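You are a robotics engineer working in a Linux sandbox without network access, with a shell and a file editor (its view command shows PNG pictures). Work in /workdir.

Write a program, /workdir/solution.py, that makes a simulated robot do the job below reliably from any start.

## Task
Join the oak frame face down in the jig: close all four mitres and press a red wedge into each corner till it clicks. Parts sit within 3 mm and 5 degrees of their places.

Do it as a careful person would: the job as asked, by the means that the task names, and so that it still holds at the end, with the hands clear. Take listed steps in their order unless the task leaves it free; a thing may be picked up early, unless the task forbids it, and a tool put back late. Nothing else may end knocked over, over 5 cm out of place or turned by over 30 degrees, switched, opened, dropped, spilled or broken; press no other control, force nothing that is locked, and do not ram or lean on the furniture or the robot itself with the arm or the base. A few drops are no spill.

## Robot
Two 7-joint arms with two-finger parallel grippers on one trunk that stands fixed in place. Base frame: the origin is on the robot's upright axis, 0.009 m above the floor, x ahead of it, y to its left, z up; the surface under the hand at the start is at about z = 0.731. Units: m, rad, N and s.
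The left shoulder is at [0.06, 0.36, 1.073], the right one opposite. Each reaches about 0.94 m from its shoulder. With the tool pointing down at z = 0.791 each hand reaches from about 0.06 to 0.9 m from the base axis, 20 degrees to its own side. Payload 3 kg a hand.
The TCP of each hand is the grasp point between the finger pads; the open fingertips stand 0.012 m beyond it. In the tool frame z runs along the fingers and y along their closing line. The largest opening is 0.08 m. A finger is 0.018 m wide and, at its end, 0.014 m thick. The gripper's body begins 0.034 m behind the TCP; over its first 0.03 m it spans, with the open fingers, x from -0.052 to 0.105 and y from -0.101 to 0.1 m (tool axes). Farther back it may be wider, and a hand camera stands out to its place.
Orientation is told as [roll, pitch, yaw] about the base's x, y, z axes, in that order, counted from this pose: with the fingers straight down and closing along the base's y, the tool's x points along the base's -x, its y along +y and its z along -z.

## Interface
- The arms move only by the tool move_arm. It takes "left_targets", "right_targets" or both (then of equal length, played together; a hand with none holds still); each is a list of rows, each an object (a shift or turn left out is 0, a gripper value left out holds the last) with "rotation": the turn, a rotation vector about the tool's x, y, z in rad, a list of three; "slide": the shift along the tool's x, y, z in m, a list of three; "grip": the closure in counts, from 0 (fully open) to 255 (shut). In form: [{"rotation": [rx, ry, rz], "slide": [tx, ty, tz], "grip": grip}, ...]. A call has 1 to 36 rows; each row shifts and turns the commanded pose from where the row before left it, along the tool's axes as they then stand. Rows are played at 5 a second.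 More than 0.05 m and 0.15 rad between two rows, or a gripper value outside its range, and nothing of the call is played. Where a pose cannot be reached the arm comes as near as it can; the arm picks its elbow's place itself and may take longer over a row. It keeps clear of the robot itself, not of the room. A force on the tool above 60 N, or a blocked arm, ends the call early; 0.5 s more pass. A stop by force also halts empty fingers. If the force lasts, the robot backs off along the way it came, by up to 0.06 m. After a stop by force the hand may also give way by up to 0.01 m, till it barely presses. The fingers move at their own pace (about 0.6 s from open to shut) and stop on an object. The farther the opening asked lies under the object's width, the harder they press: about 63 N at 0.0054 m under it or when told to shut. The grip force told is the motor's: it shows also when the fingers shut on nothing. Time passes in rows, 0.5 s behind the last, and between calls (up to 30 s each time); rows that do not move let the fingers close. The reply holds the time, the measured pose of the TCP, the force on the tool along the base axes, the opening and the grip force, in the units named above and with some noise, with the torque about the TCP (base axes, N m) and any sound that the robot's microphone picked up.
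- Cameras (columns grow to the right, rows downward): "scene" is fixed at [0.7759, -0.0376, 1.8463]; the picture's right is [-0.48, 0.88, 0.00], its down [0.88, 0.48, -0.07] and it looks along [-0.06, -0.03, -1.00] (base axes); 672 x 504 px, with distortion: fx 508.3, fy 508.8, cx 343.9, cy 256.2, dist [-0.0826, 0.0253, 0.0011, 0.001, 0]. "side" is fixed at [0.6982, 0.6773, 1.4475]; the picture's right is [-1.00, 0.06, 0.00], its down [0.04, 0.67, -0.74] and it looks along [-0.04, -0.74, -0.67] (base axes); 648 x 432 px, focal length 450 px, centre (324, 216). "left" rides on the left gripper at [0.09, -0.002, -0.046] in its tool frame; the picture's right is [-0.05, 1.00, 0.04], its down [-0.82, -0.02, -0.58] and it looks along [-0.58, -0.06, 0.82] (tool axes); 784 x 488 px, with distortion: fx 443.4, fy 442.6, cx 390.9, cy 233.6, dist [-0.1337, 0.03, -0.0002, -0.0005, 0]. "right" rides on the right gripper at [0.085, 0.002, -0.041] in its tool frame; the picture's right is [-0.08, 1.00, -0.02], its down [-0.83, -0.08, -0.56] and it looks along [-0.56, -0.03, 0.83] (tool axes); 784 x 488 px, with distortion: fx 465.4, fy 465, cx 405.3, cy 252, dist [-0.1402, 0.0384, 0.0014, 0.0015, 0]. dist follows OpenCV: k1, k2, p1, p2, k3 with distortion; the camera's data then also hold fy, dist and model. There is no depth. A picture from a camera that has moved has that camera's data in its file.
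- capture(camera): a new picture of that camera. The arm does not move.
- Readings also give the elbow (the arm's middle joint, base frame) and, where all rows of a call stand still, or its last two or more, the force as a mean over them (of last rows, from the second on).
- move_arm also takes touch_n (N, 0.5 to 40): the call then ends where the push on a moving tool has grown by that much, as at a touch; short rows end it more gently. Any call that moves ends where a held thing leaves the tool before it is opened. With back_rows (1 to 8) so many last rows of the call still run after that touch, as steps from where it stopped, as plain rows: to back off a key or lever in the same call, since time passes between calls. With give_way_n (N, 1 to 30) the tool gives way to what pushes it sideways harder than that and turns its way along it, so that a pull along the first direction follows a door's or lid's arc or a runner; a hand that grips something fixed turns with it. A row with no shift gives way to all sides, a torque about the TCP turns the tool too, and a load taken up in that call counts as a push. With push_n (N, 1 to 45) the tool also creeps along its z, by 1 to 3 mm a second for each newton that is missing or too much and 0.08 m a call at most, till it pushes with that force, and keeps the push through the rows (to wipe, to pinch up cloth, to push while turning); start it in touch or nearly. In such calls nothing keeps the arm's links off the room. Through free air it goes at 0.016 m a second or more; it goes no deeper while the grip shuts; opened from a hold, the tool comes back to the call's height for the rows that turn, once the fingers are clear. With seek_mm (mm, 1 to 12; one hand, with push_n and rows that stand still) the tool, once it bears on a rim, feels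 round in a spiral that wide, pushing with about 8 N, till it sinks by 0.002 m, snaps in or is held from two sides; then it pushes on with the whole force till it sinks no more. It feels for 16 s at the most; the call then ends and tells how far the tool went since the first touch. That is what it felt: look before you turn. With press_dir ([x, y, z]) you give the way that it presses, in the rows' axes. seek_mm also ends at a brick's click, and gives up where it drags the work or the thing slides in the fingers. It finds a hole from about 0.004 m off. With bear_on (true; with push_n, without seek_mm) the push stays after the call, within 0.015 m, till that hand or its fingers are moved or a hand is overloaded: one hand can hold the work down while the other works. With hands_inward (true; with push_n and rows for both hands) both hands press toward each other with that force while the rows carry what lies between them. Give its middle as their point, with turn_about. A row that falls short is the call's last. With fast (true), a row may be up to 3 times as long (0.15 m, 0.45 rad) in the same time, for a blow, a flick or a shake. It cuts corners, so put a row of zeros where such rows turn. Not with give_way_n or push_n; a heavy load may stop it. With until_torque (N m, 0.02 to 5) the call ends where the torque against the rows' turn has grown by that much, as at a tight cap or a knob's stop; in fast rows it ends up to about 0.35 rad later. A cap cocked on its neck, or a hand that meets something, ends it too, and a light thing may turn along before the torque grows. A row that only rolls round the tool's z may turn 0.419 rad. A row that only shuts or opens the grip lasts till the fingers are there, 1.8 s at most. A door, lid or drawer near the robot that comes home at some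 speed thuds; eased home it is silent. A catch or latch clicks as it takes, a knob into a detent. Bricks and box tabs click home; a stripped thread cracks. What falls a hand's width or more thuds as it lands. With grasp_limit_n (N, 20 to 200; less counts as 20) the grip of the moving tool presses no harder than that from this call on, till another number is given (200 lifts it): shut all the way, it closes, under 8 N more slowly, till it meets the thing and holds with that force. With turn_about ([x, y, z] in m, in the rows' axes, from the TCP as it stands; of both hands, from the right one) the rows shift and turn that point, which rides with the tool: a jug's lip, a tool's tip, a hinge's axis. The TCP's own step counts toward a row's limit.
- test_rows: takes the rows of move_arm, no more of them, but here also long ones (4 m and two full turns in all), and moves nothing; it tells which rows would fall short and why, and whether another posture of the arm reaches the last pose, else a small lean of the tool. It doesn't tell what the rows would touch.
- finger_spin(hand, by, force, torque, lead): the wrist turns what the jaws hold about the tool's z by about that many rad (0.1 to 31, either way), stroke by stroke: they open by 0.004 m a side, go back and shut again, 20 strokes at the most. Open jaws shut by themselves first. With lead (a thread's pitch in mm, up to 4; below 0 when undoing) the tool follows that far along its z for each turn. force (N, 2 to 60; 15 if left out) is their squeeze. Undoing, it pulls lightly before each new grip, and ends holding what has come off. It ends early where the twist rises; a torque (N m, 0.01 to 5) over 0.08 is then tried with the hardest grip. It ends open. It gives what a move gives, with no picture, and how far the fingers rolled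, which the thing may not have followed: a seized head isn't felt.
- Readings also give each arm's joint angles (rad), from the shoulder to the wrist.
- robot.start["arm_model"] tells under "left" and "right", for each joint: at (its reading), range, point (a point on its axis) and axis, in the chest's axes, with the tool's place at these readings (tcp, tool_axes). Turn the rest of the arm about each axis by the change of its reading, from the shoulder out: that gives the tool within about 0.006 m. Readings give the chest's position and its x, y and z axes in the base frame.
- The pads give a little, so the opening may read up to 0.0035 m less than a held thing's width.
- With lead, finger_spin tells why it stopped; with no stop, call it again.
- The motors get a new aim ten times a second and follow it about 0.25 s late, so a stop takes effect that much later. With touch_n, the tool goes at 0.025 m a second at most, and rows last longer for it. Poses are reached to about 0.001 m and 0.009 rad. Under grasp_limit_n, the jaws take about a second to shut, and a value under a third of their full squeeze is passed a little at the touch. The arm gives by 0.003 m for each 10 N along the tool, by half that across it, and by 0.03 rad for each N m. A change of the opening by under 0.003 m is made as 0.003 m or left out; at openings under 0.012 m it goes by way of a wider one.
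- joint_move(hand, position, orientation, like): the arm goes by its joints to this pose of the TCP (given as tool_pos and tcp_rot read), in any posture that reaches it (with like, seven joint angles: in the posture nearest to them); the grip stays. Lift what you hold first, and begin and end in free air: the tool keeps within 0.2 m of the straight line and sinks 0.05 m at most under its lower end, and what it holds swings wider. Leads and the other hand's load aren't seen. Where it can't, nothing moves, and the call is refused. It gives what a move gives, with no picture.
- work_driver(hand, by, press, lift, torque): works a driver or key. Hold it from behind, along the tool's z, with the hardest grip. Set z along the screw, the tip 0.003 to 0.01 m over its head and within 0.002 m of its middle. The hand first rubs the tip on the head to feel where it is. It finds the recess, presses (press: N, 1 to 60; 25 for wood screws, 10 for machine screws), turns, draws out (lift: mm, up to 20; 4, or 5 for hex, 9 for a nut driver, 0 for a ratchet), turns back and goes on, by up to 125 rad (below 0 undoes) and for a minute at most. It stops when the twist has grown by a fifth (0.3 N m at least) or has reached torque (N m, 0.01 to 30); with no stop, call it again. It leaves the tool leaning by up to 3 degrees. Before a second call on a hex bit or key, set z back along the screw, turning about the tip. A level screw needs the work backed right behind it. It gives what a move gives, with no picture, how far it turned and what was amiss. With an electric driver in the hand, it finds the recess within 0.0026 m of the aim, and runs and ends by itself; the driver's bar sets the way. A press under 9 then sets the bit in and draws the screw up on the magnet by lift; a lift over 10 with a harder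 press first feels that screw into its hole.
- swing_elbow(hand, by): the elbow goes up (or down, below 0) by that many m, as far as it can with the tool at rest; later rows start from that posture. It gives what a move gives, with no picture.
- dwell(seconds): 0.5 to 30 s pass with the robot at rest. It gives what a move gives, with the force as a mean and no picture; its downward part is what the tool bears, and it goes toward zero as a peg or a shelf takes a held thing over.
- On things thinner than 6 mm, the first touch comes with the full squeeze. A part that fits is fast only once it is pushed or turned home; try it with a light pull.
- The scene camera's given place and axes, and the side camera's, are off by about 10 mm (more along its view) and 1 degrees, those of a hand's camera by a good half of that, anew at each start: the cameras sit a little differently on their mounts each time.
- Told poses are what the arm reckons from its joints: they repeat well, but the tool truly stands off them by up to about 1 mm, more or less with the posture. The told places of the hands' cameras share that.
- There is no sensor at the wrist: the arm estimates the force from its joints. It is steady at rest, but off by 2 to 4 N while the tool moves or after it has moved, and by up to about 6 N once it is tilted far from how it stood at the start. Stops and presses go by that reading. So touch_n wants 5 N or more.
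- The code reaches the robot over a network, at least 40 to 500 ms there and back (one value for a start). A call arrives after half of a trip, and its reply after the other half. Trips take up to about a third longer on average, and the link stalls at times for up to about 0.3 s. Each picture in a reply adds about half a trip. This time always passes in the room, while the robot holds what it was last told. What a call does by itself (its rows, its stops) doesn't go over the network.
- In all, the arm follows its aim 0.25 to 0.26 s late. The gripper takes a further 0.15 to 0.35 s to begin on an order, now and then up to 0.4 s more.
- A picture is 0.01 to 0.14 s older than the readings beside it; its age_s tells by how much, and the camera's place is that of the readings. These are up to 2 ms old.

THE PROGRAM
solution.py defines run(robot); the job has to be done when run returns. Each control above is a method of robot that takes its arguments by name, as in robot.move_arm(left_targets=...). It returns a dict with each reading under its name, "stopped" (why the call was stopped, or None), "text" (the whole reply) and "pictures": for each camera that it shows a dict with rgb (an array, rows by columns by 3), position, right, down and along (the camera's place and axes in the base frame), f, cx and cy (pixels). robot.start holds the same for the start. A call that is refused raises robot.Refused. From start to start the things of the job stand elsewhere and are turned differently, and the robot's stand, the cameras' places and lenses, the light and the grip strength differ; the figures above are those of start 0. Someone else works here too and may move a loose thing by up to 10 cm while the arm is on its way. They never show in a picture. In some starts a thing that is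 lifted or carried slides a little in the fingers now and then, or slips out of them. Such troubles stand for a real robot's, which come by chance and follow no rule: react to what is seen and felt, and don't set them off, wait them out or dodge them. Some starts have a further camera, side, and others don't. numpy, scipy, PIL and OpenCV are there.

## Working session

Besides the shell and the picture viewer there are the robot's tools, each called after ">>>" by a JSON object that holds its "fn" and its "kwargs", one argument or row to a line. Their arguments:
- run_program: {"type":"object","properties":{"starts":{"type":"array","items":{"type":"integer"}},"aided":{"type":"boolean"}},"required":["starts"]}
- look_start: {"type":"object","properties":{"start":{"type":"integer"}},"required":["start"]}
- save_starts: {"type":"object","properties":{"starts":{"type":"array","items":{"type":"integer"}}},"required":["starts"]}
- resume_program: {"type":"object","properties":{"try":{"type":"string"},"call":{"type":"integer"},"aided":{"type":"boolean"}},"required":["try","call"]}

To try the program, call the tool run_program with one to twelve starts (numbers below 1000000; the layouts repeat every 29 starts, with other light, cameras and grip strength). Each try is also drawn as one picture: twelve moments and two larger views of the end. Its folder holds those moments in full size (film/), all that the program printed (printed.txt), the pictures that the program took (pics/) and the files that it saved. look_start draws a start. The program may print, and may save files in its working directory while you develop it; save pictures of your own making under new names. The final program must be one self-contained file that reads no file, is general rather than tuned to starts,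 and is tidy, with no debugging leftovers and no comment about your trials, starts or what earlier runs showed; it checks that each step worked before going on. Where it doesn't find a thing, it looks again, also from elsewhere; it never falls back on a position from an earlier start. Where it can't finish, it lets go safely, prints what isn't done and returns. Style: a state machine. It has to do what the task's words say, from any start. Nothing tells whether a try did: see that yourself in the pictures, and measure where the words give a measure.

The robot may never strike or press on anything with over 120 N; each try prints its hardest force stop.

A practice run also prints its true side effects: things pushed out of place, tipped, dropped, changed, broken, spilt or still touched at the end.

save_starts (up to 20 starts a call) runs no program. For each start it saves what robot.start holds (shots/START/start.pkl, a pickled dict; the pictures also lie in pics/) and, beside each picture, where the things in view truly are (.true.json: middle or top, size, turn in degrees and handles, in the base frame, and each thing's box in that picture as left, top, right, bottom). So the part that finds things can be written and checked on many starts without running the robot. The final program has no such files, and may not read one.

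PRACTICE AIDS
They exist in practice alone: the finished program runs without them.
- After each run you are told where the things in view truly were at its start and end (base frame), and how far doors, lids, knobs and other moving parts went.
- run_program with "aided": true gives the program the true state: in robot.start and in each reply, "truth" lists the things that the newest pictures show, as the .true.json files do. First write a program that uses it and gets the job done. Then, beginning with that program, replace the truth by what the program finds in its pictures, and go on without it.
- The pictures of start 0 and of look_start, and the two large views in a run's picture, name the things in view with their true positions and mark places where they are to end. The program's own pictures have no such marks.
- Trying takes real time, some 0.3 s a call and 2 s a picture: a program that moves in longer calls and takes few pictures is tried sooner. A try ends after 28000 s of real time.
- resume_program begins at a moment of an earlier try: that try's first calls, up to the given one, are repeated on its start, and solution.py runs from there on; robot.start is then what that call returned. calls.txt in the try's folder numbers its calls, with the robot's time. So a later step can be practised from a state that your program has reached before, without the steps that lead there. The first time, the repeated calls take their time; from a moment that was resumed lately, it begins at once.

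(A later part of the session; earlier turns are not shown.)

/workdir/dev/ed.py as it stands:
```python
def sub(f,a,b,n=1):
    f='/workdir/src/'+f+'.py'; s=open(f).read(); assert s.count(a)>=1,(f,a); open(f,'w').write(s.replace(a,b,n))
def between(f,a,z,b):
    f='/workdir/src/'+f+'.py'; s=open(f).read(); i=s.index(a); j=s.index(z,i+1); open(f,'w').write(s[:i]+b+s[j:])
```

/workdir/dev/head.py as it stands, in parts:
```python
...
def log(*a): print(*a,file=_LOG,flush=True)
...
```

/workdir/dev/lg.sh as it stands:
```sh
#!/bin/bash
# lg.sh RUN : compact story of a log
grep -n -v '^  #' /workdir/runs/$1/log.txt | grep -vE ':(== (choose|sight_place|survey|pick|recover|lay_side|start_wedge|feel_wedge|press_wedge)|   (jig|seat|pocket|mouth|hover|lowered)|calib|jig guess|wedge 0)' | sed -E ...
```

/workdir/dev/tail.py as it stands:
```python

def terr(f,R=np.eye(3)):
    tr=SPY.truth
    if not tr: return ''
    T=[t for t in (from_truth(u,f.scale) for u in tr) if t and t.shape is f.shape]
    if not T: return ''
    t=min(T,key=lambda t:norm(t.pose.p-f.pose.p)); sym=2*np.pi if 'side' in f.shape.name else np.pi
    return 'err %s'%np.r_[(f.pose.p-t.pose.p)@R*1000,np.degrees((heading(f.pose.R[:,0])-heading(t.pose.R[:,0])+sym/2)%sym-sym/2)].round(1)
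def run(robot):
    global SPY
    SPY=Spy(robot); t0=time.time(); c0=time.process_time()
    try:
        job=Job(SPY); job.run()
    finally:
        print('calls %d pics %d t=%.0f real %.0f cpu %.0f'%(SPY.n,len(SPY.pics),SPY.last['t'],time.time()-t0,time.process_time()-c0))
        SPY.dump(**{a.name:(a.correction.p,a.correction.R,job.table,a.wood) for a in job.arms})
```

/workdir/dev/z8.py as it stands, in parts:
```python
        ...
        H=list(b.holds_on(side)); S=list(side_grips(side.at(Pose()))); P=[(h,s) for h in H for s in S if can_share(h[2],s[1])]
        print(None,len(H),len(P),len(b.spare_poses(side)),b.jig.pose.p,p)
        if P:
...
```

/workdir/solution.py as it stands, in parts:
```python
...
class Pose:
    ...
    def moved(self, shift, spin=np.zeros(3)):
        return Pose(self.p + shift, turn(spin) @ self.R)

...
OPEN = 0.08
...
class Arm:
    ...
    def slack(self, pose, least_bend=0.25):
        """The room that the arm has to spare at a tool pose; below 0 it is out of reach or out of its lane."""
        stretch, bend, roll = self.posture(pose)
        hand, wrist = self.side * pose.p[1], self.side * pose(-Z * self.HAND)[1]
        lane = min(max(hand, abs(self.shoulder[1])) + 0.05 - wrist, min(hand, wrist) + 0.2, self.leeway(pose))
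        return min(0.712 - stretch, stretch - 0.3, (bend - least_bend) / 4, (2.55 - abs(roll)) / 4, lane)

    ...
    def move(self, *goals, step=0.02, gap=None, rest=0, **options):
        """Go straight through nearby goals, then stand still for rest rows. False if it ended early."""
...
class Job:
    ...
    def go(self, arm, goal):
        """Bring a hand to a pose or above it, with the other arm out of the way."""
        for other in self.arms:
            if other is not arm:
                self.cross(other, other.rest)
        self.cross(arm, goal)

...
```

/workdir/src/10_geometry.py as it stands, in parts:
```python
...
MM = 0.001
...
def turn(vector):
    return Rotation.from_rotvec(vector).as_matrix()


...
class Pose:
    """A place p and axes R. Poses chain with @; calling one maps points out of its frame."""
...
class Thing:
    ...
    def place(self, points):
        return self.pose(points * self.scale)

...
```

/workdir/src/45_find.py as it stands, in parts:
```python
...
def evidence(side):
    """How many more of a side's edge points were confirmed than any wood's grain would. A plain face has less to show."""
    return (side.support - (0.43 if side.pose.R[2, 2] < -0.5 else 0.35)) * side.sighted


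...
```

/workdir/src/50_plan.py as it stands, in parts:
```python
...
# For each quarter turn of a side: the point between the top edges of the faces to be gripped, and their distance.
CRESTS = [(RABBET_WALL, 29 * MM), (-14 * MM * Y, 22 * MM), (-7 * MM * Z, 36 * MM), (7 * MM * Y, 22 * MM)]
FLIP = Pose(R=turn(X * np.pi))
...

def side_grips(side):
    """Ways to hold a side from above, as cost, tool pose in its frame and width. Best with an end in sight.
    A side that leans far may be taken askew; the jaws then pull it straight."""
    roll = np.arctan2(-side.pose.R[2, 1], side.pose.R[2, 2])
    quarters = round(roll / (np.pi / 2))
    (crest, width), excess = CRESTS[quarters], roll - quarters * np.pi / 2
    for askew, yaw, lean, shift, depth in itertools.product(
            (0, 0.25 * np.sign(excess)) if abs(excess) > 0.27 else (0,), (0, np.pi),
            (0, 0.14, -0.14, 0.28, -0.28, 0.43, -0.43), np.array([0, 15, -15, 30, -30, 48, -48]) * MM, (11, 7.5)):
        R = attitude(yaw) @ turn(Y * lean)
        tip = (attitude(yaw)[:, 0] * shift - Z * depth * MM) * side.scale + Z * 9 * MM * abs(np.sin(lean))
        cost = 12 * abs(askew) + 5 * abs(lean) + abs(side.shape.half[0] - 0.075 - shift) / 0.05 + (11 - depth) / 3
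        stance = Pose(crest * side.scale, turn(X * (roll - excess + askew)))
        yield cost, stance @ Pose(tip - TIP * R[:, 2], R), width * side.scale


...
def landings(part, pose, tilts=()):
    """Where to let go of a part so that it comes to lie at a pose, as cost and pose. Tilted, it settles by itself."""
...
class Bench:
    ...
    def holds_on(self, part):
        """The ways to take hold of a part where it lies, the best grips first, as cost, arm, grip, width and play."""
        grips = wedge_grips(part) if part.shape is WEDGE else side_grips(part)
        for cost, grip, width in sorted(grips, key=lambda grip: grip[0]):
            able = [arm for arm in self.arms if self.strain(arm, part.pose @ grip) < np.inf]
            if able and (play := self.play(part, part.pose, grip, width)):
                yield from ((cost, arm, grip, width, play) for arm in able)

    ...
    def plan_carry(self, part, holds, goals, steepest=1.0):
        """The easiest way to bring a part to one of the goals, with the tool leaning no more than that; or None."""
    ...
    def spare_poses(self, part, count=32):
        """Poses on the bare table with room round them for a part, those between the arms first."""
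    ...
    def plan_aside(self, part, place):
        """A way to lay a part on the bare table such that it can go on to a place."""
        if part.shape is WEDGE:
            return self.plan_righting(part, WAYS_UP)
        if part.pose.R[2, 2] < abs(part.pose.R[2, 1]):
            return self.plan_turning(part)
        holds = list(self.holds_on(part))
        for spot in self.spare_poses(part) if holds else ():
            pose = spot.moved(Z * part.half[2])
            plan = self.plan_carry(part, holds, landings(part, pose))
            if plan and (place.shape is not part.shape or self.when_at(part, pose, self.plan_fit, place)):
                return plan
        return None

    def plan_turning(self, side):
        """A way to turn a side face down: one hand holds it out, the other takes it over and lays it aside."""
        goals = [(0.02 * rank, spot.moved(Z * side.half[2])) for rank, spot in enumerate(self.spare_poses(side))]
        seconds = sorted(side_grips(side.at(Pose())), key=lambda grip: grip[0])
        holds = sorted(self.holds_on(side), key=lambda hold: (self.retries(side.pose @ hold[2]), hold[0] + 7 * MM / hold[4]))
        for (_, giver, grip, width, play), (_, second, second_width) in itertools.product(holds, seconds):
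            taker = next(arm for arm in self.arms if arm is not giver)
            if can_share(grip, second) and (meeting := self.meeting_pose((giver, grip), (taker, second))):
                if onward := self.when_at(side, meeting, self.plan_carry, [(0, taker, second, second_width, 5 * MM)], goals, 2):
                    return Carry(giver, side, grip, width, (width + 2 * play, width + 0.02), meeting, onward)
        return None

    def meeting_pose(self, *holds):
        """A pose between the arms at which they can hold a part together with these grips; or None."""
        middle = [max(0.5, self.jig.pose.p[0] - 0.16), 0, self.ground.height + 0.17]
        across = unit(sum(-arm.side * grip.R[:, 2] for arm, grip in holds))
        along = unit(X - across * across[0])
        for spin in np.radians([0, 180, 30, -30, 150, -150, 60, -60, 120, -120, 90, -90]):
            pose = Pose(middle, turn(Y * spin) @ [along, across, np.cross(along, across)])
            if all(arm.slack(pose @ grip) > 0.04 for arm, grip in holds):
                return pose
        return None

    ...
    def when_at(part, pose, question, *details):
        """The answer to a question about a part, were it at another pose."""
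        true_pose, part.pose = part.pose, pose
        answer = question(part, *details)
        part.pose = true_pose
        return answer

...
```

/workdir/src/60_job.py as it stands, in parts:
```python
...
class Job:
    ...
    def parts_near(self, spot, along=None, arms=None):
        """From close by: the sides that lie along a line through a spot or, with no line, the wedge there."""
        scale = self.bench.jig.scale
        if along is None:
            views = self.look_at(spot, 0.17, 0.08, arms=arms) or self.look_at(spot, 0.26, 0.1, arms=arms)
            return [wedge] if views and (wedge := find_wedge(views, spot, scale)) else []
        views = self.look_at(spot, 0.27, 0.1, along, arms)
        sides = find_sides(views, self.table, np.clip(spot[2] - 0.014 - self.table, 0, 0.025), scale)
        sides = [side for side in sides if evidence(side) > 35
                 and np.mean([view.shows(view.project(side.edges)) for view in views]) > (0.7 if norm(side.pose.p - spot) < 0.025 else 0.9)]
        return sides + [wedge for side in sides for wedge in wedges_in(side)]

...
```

View /workdir/view/p.png

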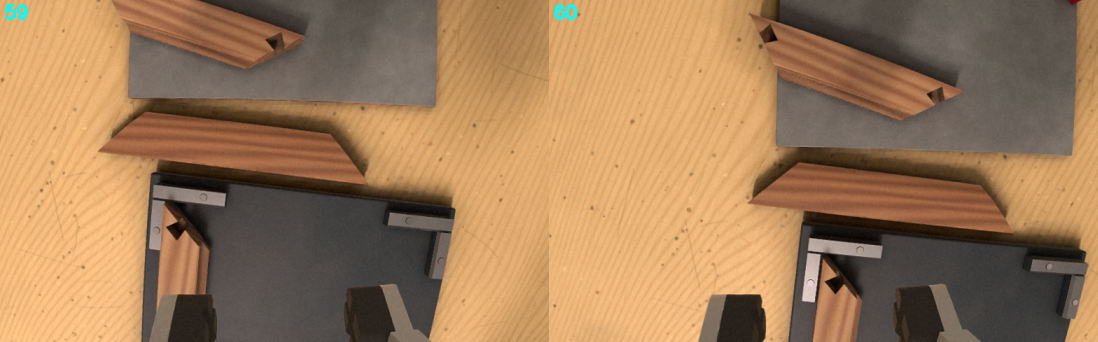

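```bash
cd /workdir/dev && python - <<'E'
from ed import *
sub('50_plan','(-7 * MM * Z, 36 * MM)','(-11 * MM * Z, 36 * MM)')
between('50_plan','def side_grips(','    for askew, yaw','''def quarter_turns(side):
    """By how many quarter turns a side is rolled from face down, and by what angle more."""
    roll = np.arctan2(-side.pose.R[2, 1], side.pose.R[2, 2])
    quarters = round(roll / (np.pi / 2))
    return quarters, roll - quarters * np.pi / 2


def side_grips(side):
    """Ways to hold a side from above, as cost, tool pose in its frame and width. Best with an end in sight.
    A side that leans far may be taken askew; the jaws then pull it straight."""
    quarters, excess = quarter_turns(side)
    crest, width = CRESTS[quarters]
''')
sub('50_plan','turn(X * (roll - excess + askew))','turn(X * (quarters * np.pi / 2 + askew))')
between('50_plan','        if part.pose.R[2, 2] < abs(part.pose.R[2, 1]):','    def plan_turning','''        quarters, _ = quarter_turns(part)
        if quarters and (plan := self.plan_turning(part)):
            return plan
        holds, R = list(self.holds_on(part)), turn(-X * quarters * np.pi / 2)
        onward = (self.plan_turning,) if quarters else (self.plan_fit, place)
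        for spot in self.spare_poses(part) if holds else ():
            pose = spot @ Pose(Z * (abs(R[2]) @ part.half), R)
            plan = self.plan_carry(part, holds, landings(part, pose))
            if plan and (place.shape is not part.shape or self.when_at(part, pose, *onward)):
                return plan
        return None

''')
E
sed -i 's/print(None,len(H),len(P),len(b.spare_poses(side))/print(None,len(H),len(P),[(s.p[:2],round(np.degrees(heading(s.R[:,0])))) for s in b.spare_poses(side)][::6]/' z8.py
export OMP_NUM_THREADS=1 OPENBLAS_NUM_THREADS=1; python z8.py | sed -E 's/ +/ /g; s/array//g' | grep -E '^(13|20|27|30) '; grep -c . d2_normal.txt;  grep -E '\*\*|\]$' d2_normal.txt | grep -E '\*\*|\)\]$' | cut -c1-170
```

```text
13 28 0.4s None 230 146 [(([ 0.49, -0.06]), -90), (([ 0.43, -0.03]), -90), (([0.43, 0.06]), 90), (([0.43, 0.09]), 90), (([ 0.43, -0.12]), 90), (([ 0.46, -0.15]), 90)] [ 0.67 -0.07 0.76] [0.62 0.07 0.77]
20 92 2.0s right [14.11 8.24 0. ] [ 6. 11. -0.] 5.0 
27 178 0.2s right [ 15.39 0. -12. ] [ 2. 2. -0.] 5.0 -> [-49.24 -3.59 12. ] [0.87 0. 0.5 ] [ 0.45 -0.06]
30 180 0.2s right [-32.16 -0. -15.75] [ 1. 0. -0.] 5.0 -> [32.16 -3.75 12. ] [0.87 0. 0.5 ] [0.51 0. ]
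48
10   0 |     1.0   3.5 y   0.0 t   0 s0.71 e 62   |     0.6  -1.6 y  -0.3 t   0 s0.79 e142   4 13 [(0.37, 4)] [(0.36, 4)]
12   0 |     0.3   1.4 y   0.1 t   0 s0.63 e 52   |     0.6   1.4 y   0.1 t   2 s0.72 e130   5 13 [] [(0.36, 6)]
13   0 |     1.7   3.1 y   0.4 t   0 s0.78 e 80   |     1.6   1.7 y   0.3 t   0 s0.81 e165   5 12 [(0.47, 27)] [(0.4, 18)]
18   0 | X  25.2   2.3 y   0.5 t   0 s0.76 e 50 ** |     1.3  -1.3 y   0.4 t   0 s0.67 e117   4 17 [] []
19   0 | X  25.7   3.1 y  -0.1 t   2 s0.72 e 77 ** |     1.0  -0.3 y  -0.2 t   0 s0.76 e131   7 18 [(0.72, 77)] []
20   0 |     1.1  -0.6 y   0.1 t   0 s0.72 e 70   |     0.6   0.2 y   0.0 t   0 s0.75 e128   9 12 [(0.72, 77)] [(0.35, 1)]
29   0 | X  27.1   3.2 y  -0.2 t   0 s0.76 e 53 ** |     0.9  -1.1 y  -0.1 t   0 s0.79 e144   5 13 [] []
33   0 |     1.2   4.4 y   0.2 t   0 s0.79 e 62 ** |     0.7   1.2 y   0.2 t   0 s0.77 e161   5 12 [] []
34   0 |     0.8  -4.9 y   1.2 t   6 s0.70 e 64 ** |     0.7   0.9 y   0.5 t   0 s0.69 e109   6 13 [(0.66, 35)] []
42   0 |     0.8   0.5 y   0.1 t   0 s0.76 e 77   |     1.0   0.0 y   0.1 t   0 s0.77 e127   6 18 [] [(0.43, 34)]
47   0 |     1.0  -0.4 y  -0.0 t   0 s0.72 e 68   |     0.5   0.5 y  -0.1 t   0 s0.64 e118   5 14 [(0.52, 40)] [(0.37, 6)]
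```

```bash
cd /workdir/dev && python - <<'E'
from ed import *
sub('50_plan','all(arm.slack(pose @ grip) > 0.04 for','all(arm.slack(pose @ grip) > 0.03 for')
sub('60_job','evidence(side) > 35','evidence(side) > 40')
E
cat > x4.py <<'E'
class Job(Job):
    count=0
    def choose(self):
        if all(s.home for s in self.bench.seats): return self.leave
        return super().choose()
    def lay_side(self):
        b=self.bench; c=self.carry; arm=c.arm
        rng=self.rng=getattr(self,'rng',None) or np.random.default_rng(int(abs(b.jig.pose.p[1])*1e5))
        if self.count>sum(s.home for s in b.seats): return super().lay_side()
        self.count+=1
        for _ in range(40):
            roll=rng.choice([0,.5,-.5,.95,-.95,1.3,-1.3])
            pose=self.place.pose(b.jig)@Pose([rng.uniform(-.04,.04),rng.uniform(-.055,-.01),.05],turn(Z*(rng.normal()*.25+np.pi*rng.integers(2)))@turn(X*roll))
            if arm.slack(pose@c.grip)>.02: break
        else: return super().lay_side()
        self.go(arm,pose@c.grip); v=turn(Z*rng.uniform(0,7))@X*.02
        a=arm.aim; arm.move(a.moved(-v)); arm.move(a.moved(v),gap=OPEN,step=.021,rest=2); self.holding=False
        arm.move(arm.aim@Pose(-Z*.04)); self.focus=pose.p
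        log('DROP',roll)
        return self.recover
E
cd .. && cat src/*.py dev/head.py dev/x4.py dev/tail.py > solution.py && python -m py_compile solution.py; sleep 200; grep -c . dev/d2_normal.txt; tail -24 dev/d2_normal.txt | grep -E '\*\*|\)\]$' | cut -c1-170
```

```text
71
47   0 |     1.0  -0.4 y  -0.0 t   0 s0.72 e 68   |     0.5   0.5 y  -0.1 t   0 s0.64 e118   5 14 [(0.52, 40)] [(0.37, 6)]
53   0 |     0.8  -5.4 y  -0.4 t   4 s0.76 e 80 ** |     0.7  -2.3 y  -0.2 t   0 s0.76 e133   5 13 [] []
57   0 |     0.8   3.8 y  -1.0 t  10 s0.71 e 67 ** |     0.6   0.1 y   0.1 t   0 s0.71 e133   5 10 [] []
67   0 | X  21.7  -5.1 y  -0.5 t   0 s0.60 e 38 ** |     0.4   0.3 y  -0.1 t   0 s0.73 e142   6 15 [(0.67, 40)] []
```

>>> {"fn": "run_program", "kwargs": {
  "starts": [1,4,9,14],
  "aided": true
}}

```text
start 1: the program ran to its end; ended at 823 s after 500 calls; force stops 0; side effects: key side1 was dropped, not set down; key side0 was dropped, not set down; key side3 was dropped, not set down; picture: runs/026_start1/film.png
truly, at the start (base frame, m): frame jig middle [0.707, -0.12, 0.756], turned 89.0 degrees; long oak side middle [0.723, 0.27, 0.763], turned -18.0 degrees; short oak side middle [0.765, -0.406, 0.763], turned 162.0 degrees; long oak side middle [0.733, 0.162, 0.763], turned 163.0 degrees; short oak side middle [0.728, -0.465, 0.763], turned -35.0 degrees; red corner wedge middle [0.642, -0.322, 0.759], turned -39.0 degrees; red corner wedge middle [0.622, -0.352, 0.759], turned -89.0 degrees; red corner wedge middle [0.636, -0.504, 0.759], turned -18.0 degrees; red corner wedge middle [0.631, -0.406, 0.759], turned -39.0 degrees; long side board middle [0.743, 0.19, 0.748], turned -97.0 degrees; short side board middle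 [0.692, -0.426, 0.748], turned -110.0 degrees
truly, at the end (base frame, m): frame jig middle [0.706, -0.121, 0.756], turned 89.0 degrees; long oak side middle [0.64, -0.12, 0.768], turned -91.0 degrees; short oak side middle [0.705, -0.212, 0.768], turned -1.0 degrees; long oak side middle [0.773, -0.122, 0.768], turned 89.0 degrees; short oak side middle [0.708, -0.029, 0.768], turned 179.0 degrees; red corner wedge middle [0.642, -0.322, 0.759], turned -39.0 degrees; red corner wedge middle [0.622, -0.352, 0.759], turned -89.0 degrees; red corner wedge middle [0.636, -0.504, 0.759], turned -18.0 degrees; red corner wedge middle [0.631, -0.406, 0.759], turned -39.0 degrees
hand_over: the left arm stopped on its way
Not done: the wedge at (95, 70) mm in the jig; the wedge at (95, -70) mm in the jig; the wedge at (-95, 70) mm in the jig; the wedge at (-95, -70) mm in the jig
calls 500 pics 94 t=823 real 715 cpu 204

start 4: the program ran to its end; ended at 2517 s after 1234 calls; force stops 0; side effects: none; picture: runs/026_start4/film.png
truly, at the start (base frame, m): frame jig middle [0.611, -0.04, 0.761], turned -4.0 degrees; long oak side middle [0.515, 0.294, 0.769], turned 1.0 degrees; short oak side middle [0.698, -0.287, 0.769], turned -171.0 degrees; long oak side middle [0.557, 0.203, 0.769], turned 29.0 degrees; short oak side middle [0.753, -0.391, 0.769], turned 6.0 degrees; red corner wedge middle [0.555, -0.223, 0.765], turned 153.0 degrees; red corner wedge middle [0.707, -0.234, 0.765], turned -64.0 degrees; red corner wedge middle [0.56, -0.354, 0.765], turned -142.0 degrees; red corner wedge middle [0.541, -0.444, 0.765], turned -137.0 degrees; long side board middle [0.555, 0.277, 0.754], turned -98.0 degrees; short side board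 middle [0.658, -0.342, 0.754], turned -92.0 degrees
truly, at the end (base frame, m): frame jig middle [0.611, -0.04, 0.761], turned -4.0 degrees; long oak side middle [0.615, 0.023, 0.772], turned 176.0 degrees; short oak side middle [0.902, -0.042, 0.759], turned -73.0 degrees; long oak side middle [0.653, -0.166, 0.775], turned 149.0 degrees; short oak side middle [0.697, -0.045, 0.772], turned 86.0 degrees; red corner wedge middle [0.555, -0.223, 0.765], turned 153.0 degrees; red corner wedge middle [0.707, -0.234, 0.765], turned -64.0 degrees; red corner wedge middle [0.56, -0.354, 0.765], turned -142.0 degrees; red corner wedge middle [0.541, -0.444, 0.765], turned -137.0 degrees
choose: no long side is in sight and within reach
choose: no long side is in sight and within reach
pick: the fingers missed the short side
choose: no long side is in sight and within reach
choose: no long side is in sight and within reach
choose: no long side is in sight and within reach
choose: no long side is in sight and within reach
Not done: the long side at (0, 67) mm in the jig; the short side at (92, 0) mm in the jig; the wedge at (95, 70) mm in the jig; the wedge at (95, -70) mm in the jig; the wedge at (-95, 70) mm in the jig; the wedge at (-95, -70) mm in the jig
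calls 1234 pics 270 t=2516 real 2622 cpu 1349

start 9: the program ran to its end; ended at 1188 s after 632 calls; force stops 0; side effects: none; picture: runs/026_start9/film.png
truly, at the start (base frame, m): frame jig middle [0.656, -0.056, 0.747], turned -96.0 degrees; long oak side middle [0.627, 0.321, 0.754], turned 13.0 degrees; short oak side middle [0.776, -0.326, 0.754], turned 177.0 degrees; long oak side middle [0.664, 0.232, 0.754], turned -159.0 degrees; short oak side middle [0.757, -0.418, 0.754], turned 161.0 degrees; red corner wedge middle [0.686, -0.248, 0.75], turned -61.0 degrees; red corner wedge middle [0.656, -0.381, 0.75], turned -147.0 degrees; red corner wedge middle [0.767, -0.466, 0.75], turned -160.0 degrees; red corner wedge middle [0.724, -0.457, 0.75], turned 179.0 degrees; long side board middle [0.634, 0.262, 0.738], turned -70.0 degrees
truly, at the end (base frame, m): frame jig middle [0.656, -0.056, 0.747], turned -96.0 degrees; long oak side middle [0.586, -0.049, 0.76], turned -96.0 degrees; short oak side middle [0.646, -0.151, 0.76], turned -6.0 degrees; long oak side middle [0.726, -0.062, 0.76], turned 84.0 degrees; short oak side middle [0.666, 0.04, 0.76], turned 174.0 degrees; red corner wedge middle [0.635, -0.366, 0.75], turned 24.0 degrees; red corner wedge middle [0.656, -0.381, 0.75], turned -147.0 degrees; red corner wedge middle [0.767, -0.466, 0.75], turned -160.0 degrees; red corner wedge middle [0.724, -0.457, 0.75], turned 179.0 degrees
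choose: no short side is in sight and within reach
Not done: the wedge at (95, 70) mm in the jig; the wedge at (95, -70) mm in the jig; the wedge at (-95, 70) mm in the jig; the wedge at (-95, -70) mm in the jig
calls 632 pics 126 t=1188 real 975 cpu 286

start 14: the program ran to its end; ended at 1238 s after 650 calls; force stops 0; side effects: none; picture: runs/026_start14/film.png
truly, at the start (base frame, m): frame jig middle [0.672, -0.071, 0.762], turned -76.0 degrees; long oak side middle [0.654, 0.277, 0.77], turned -62.0 degrees; short oak side middle [0.81, -0.281, 0.769], turned 33.0 degrees; long oak side middle [0.555, 0.111, 0.77], turned -165.0 degrees; short oak side middle [0.755, -0.439, 0.769], turned -10.0 degrees; red corner wedge middle [0.623, -0.43, 0.764], turned 74.0 degrees; red corner wedge middle [0.698, -0.342, 0.764], turned -3.0 degrees; red corner wedge middle [0.705, -0.479, 0.764], turned -84.0 degrees; red corner wedge middle [0.645, -0.475, 0.764], turned -55.0 degrees; long side board middle [0.624, 0.207, 0.754], turned -86.0 degrees; short side board middle [0.728, -0.374, 0.753], turned -93.0 degrees
truly, at the end (base frame, m): frame jig middle [0.672, -0.071, 0.762], turned -76.0 degrees; long oak side middle [0.739, -0.055, 0.775], turned 104.0 degrees; short oak side middle [0.65, 0.022, 0.775], turned -166.0 degrees; long oak side middle [0.604, -0.087, 0.775], turned -76.0 degrees; short oak side middle [0.642, 0.085, 0.768], turned -175.0 degrees; red corner wedge middle [0.623, -0.43, 0.764], turned 74.0 degrees; red corner wedge middle [0.698, -0.342, 0.764], turned -3.0 degrees; red corner wedge middle [0.705, -0.479, 0.764], turned -84.0 degrees; red corner wedge middle [0.645, -0.475, 0.764], turned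 -55.0 degrees
pick: the long side is not where it was
choose: no short side is in sight and within reach
choose: no short side is in sight and within reach
choose: no short side is in sight and within reach
choose: no short side is in sight and within reach
Not done: the short side at (-92, 0) mm in the jig; the wedge at (95, 70) mm in the jig; the wedge at (95, -70) mm in the jig; the wedge at (-95, 70) mm in the jig; the wedge at (-95, -70) mm in the jig
calls 650 pics 147 t=1238 real 1243 cpu 536
```

```bash
cd /workdir && for s in 1 9; do echo START $s; dev/lg.sh 026_start$s 175 | grep -vE 'adopt wedge|pushed|SLID' | sed -n '8,200p'; done
```

```text
START 1
176: plan left long side p=[722.9 269.7 764.3] rpy=[0. -0. -18.4] sup=0.7 grip [50.5 -3.4 14.0] [0. 16.0 -0. ] [38.5 38.5] long side p=[0. 1.4 2.0] rpy=[-6.8 0. 0. ] sup=0.7
196:DROP -1.3
223: adopt long side p=[834.2 -84.9 754.9] rpy=[0. 0. 91.0] sup=0.6 err [0.2 0.1 0.9 0. ]
227: plan left long side p=[732.7 160.9 764.3] rpy=[-0. -0. 163.2] sup=0.7 grip [47.2 -3.4 12. ] [0. -0. 0.] [38.5 38.5] long side p=[-0. 3.6 4.4] rpy=[-16.0 0. 0. ] sup=0.7
249: held 0.6 [0.1 0.3 -0.8] [0.1 -0.3 0.2] err [0.2 -1.2 -0.2 -0.1]
285: plan right short side p=[728.3 -464.6 763.8] rpy=[0. 0. -34.9] sup=0.7 grip [-14.7 -3.4 12. ] [0. -0. 0.] [38.5 38.5] short side p=[0. 0. 0.] rpy=[0. 0. 0.] sup=0.7
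305:DROP 1.3
331: adopt short side p=[705.6 32.7 761.4] rpy=[90. -0. -7.9] sup=0.6 err [-0.4 -0.2 0.4 0. ]
334: plan left short side p=[705.6 32.7 761.4] rpy=[90. -0. -7.9] sup=0.6 grip [-47.2 8.0 0. ] [-90. -0. 0.] [31.6 41.6] short side p=[546.6 0. 913.4] rpy=[37.4 29.3 -12.9] su
357:== hand_over
362:!! the left arm stopped on its way
394: adopt short side p=[513.3 -62.7 754.8] rpy=[0. -0. 1.4] sup=0.6 err [-0.7 0.2 0.9 0.5]
407: plan right short side p=[513.3 -62.7 754.8] rpy=[0. -0. 1.4] sup=0.6 grip [-14.7 -3.4 12. ] [0. -0. 0.] [38.5 38.5] short side p=[0. 0. 0.] rpy=[0. 0. 0.] sup=0.6
425: held 0.7 [-0. -0.0 -0.0] [-0.1 -0.0 -0.2] err [-0.6 -0.1 -0.6 0.1]
446: plan right short side p=[765.6 -405.4 763.1] rpy=[-0. 0. 162.4] sup=0.7 grip [-14.7 -3.4 12. ] [0. -0. 0.] [38.5 38.5] short side p=[0. 0. 0.] rpy=[0. 0. 0.] sup=0.7
465:DROP 1.3
488: adopt short side p=[737.3 -276.0 755.2] rpy=[-0. -0. 172.9] sup=0.6 err [0.4 -0.1 1.2 -0. ]
492: plan right short side p=[737.3 -276.0 755.2] rpy=[-0. -0. 172.9] sup=0.6 grip [14.7 -3.4 15.4] [0. -0. 0.] [38.5 38.5] short side p=[0. 0. 0.] rpy=[0. 0. 0.] sup=0.6
510: held 0.6 [0.7 0.6 2.1] [-0. 3.3 0.2] err [-1. -0.4 -2.6 -0.2]
531:== shove
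544: nudged [-0.7 -0.1 0.1 ] [0.4 -24. 0. ]
564: adopt long side p=[836.9 -95.2 754.7] rpy=[-0. 0. 87.7] sup=0.7 err [-0.1 -0.3 0.7 -0.3]
568: plan right long side p=[836.9 -95.2 754.7] rpy=[-0. 0. 87.7] sup=0.7 grip [-50.5 -3.4 17.4] [-0. -16.0 0. ] [34.9 38.5] long side p=[0. 0. 0.] rpy=[0. 0. 0.] sup=0.7
589:DROP -0.5
612: adopt long side p=[543.5 -103.0 754.5] rpy=[-0. -0. -99.3] sup=0.6 err [-0.4 -0.1 0.6 -0.4]
616: plan right long side p=[543.5 -103.0 754.5] rpy=[-0. -0. -99.3] sup=0.6 grip [29.5 -3.4 12. ] [0. -0. 0.] [38.5 38.5] long side p=[0. 0. 0.] rpy=[0. 0. 0.] sup=0.6
632: held 0.6 [-0.0 0.3 0.2 ] [0.0 -0.0 0.1] err [-0.5 0.1 -0.3 -0.3]
653:== leave
START 9
171: plan left long side p=[626.8 320.7 755.2] rpy=[0. -0. 12.7] sup=0.7 grip [49.7 -3.6 12. ] [0. -0. 0.] [40.0 40.0] long side p=[0. 0. 0.] rpy=[0. 0. 0.] sup=0.7
190:DROP -0.9
210: adopt long side p=[789.8 -26.3 746.2] rpy=[0. 0. 84.5] sup=0.6 err [-0.2 -0.3 1.2 -0.4]
214: plan left long side p=[663.6 231.9 755.4] rpy=[0. -0. -158.7] sup=0.7 grip [49.7 -3.6 12. ] [0. -0. 0.] [40.0 40.0] long side p=[0. 0. 0.] rpy=[0. 0. 0.] sup=0.7
232: held 0.6 [0.0 0.2 0.3] [-0.0 -0.1 0.3] err [0.2 0. -1.6 -0.3]
265: plan right short side p=[756.9 -418.3 755.5 ] rpy=[-0. 0. 160.4] sup=0.8 grip [0. -3.6 12. ] [0. -0. 0.] [40.0 40.0] short side p=[0. 0. 0.] rpy=[0. 0. 0.] sup=0.8
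285:DROP 0.5
313: adopt short side p=[715.3 118.5 746.0] rpy=[0.0 -0. -17.7] sup=0.5 err [0.3 -0.5 1. 0.2]
328: plan left short side p=[715.3 118.5 746.0] rpy=[0.0 -0. -17.7] sup=0.5 grip [-15.5 -3.6 12. ] [0. -0. 0.] [40.0 40.0] short side p=[0. 0. 0.] rpy=[0. 0. 0.] sup=0.5
346: held 0.6 [-0.1 -0.3 -1.1] [-0.0 -0.2 -0.2] err [-0.4 0.8 0.9 -0.4]
382: plan right short side p=[776.1 -326.2 755.2] rpy=[-0. 0. 177.3] sup=0.8 grip [-15.5 -3.6 12. ] [0. -0. 0.] [40.0 40.0] short side p=[0. 0. 0.] rpy=[0. 0. 0.] sup=0.8
402:DROP 0.5
508: plan right long side p=[789.8 -26.3 746.2] rpy=[0. 0. 84.5] sup=0.6 grip [-5. -3.6 18.2] [-0. -24.6 0. ] [34.0 40.0] long side p=[0. 0. 0.] rpy=[0. 0. 0.] sup=0.6
541: held 0.5 [0.3 0.6 -0.1] [0.1 0.5 0.0] err [-0.4 -0.8 -0.2 0.2]
562:!! no short side is in sight and within reach
589: adopt short side p=[657.3 -255.6 754.6] rpy=[-180. -0. 0.4] sup=0.7 err [-0.7 -0.6 0.7 0.4]
626: plan right short side p=[657.3 -255.6 754.6] rpy=[-180. -0. 0.4] sup=0.7 grip [-15.5 -0. -12. ] [0.0 0. 0. ] [47.3 57.3] short side p=[500. 0. 903.8] rpy=[-90. -30. 0.] s
637:== hand_over
645: held 0.4 [0.1 -0.1 -0.4] [0.1 0.1 -0.2] err [-0.2 -0. -0.3 0.2]
652: met [0.7 0.1 0.1]
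656:== lay_aside
668: held 0.5 [0.9 0.2 -1.4] [0.0 -0.0 0.2] err [-1.2 -0.2 0.4 0.2]
683: adopt short side p=[476.1 -30.9 746.1] rpy=[0. 0. 89.6] sup=0.6 err [0.1 -0.9 1.1 -0.3]
714: plan right short side p=[476.1 -30.9 746.1] rpy=[0. 0. 89.6] sup=0.6 grip [0. -3.6 12. ] [0. -0. 0.] [40.0 40.0] short side p=[0. 0. 0.] rpy=[0. 0. 0.] sup=0.6
739:DROP 0.0
765: adopt short side p=[696.0 -223.3 746.4] rpy=[0. -0. -5.5] sup=0.7 err [0.1 -0.3 1.5 0.4]
769: plan right short side p=[696.0 -223.3 746.4] rpy=[0. -0. -5.5] sup=0.7 grip [-31.1 -3.6 15.6] [0. -0. 0.] [40.0 40.0] short side p=[0. 0. 0.] rpy=[0. 0. 0.] sup=0.7
785: held 0.5 [-0.2 -0.3 -0.2] [-0.0 -0.4 -0.2] err [-0.2 0. -0.7 0.2]
808:== leave
```

```bash
cd /workdir && ls && ls dev src runs | head -120 && wc -l src/*.py
```

```text
__pycache__
bak
dev
pics
runs
shots
solution.py
src
start0
view
dev:
base.py
c10.py
c11.py
c12.py
c13.pkl
c13.py
c14.py
c4.py
c9.py
cal0.pkl
cal1.pkl
cal1.py
calib.pkl
common.py
d1.py
d2.py
d2_normal.txt
d3.py
d4.py
d5.py
d6.py
d7.pkl
d7.py
d8.py
d9.py
data.py
drops.pkl
drops_true.pkl
e_col.py
e_w1.py
ed.py
f1.py
head.py
k1.py
lg.sh
lib.py
meas.py
mk.sh
mounts.pkl
normal.pkl
pics.py
q1.py
q2.py
q3.py
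q4.py
r1.py
st.py
t1.py
t2.py
tail.py
vis0.py
w1.py
w2.py
w3.py
x1.py
x2.py
x3.py
x4.py
x_head.py
z1.py
z2.py
z3.py
z4.py
z5.py
z6.py
z7.py
z8.py

runs:
003_start0
005_start35
005_start6
006_start6
007_start4
008_start4
009_start4
010_start4
011_start0
011_start12
011_start19
011_start24
011_start26
011_start28
011_start3
011_start45
011_start49
011_start52
011_start6
011_start8
012_start3
013_start4
014_start17
014_start21
014_start4
014_start5
015_start0
015_start13
015_start2
015_start24
015_start28
015_start3
015_start6
015_start8
016_start6
017_start0
018_start0
018_start12
018_start13
018_start6
019_start6
020_start291
020_start297
020_start299
020_start300
020_start301
020_start304
020_start305
020_start306
020_start308
  195 src/10_geometry.py
  165 src/20_view.py
  172 src/30_arm.py
   73 src/40_calibrate.py
  158 src/45_find.py
  363 src/50_plan.py
  583 src/60_job.py
 1709 total
```

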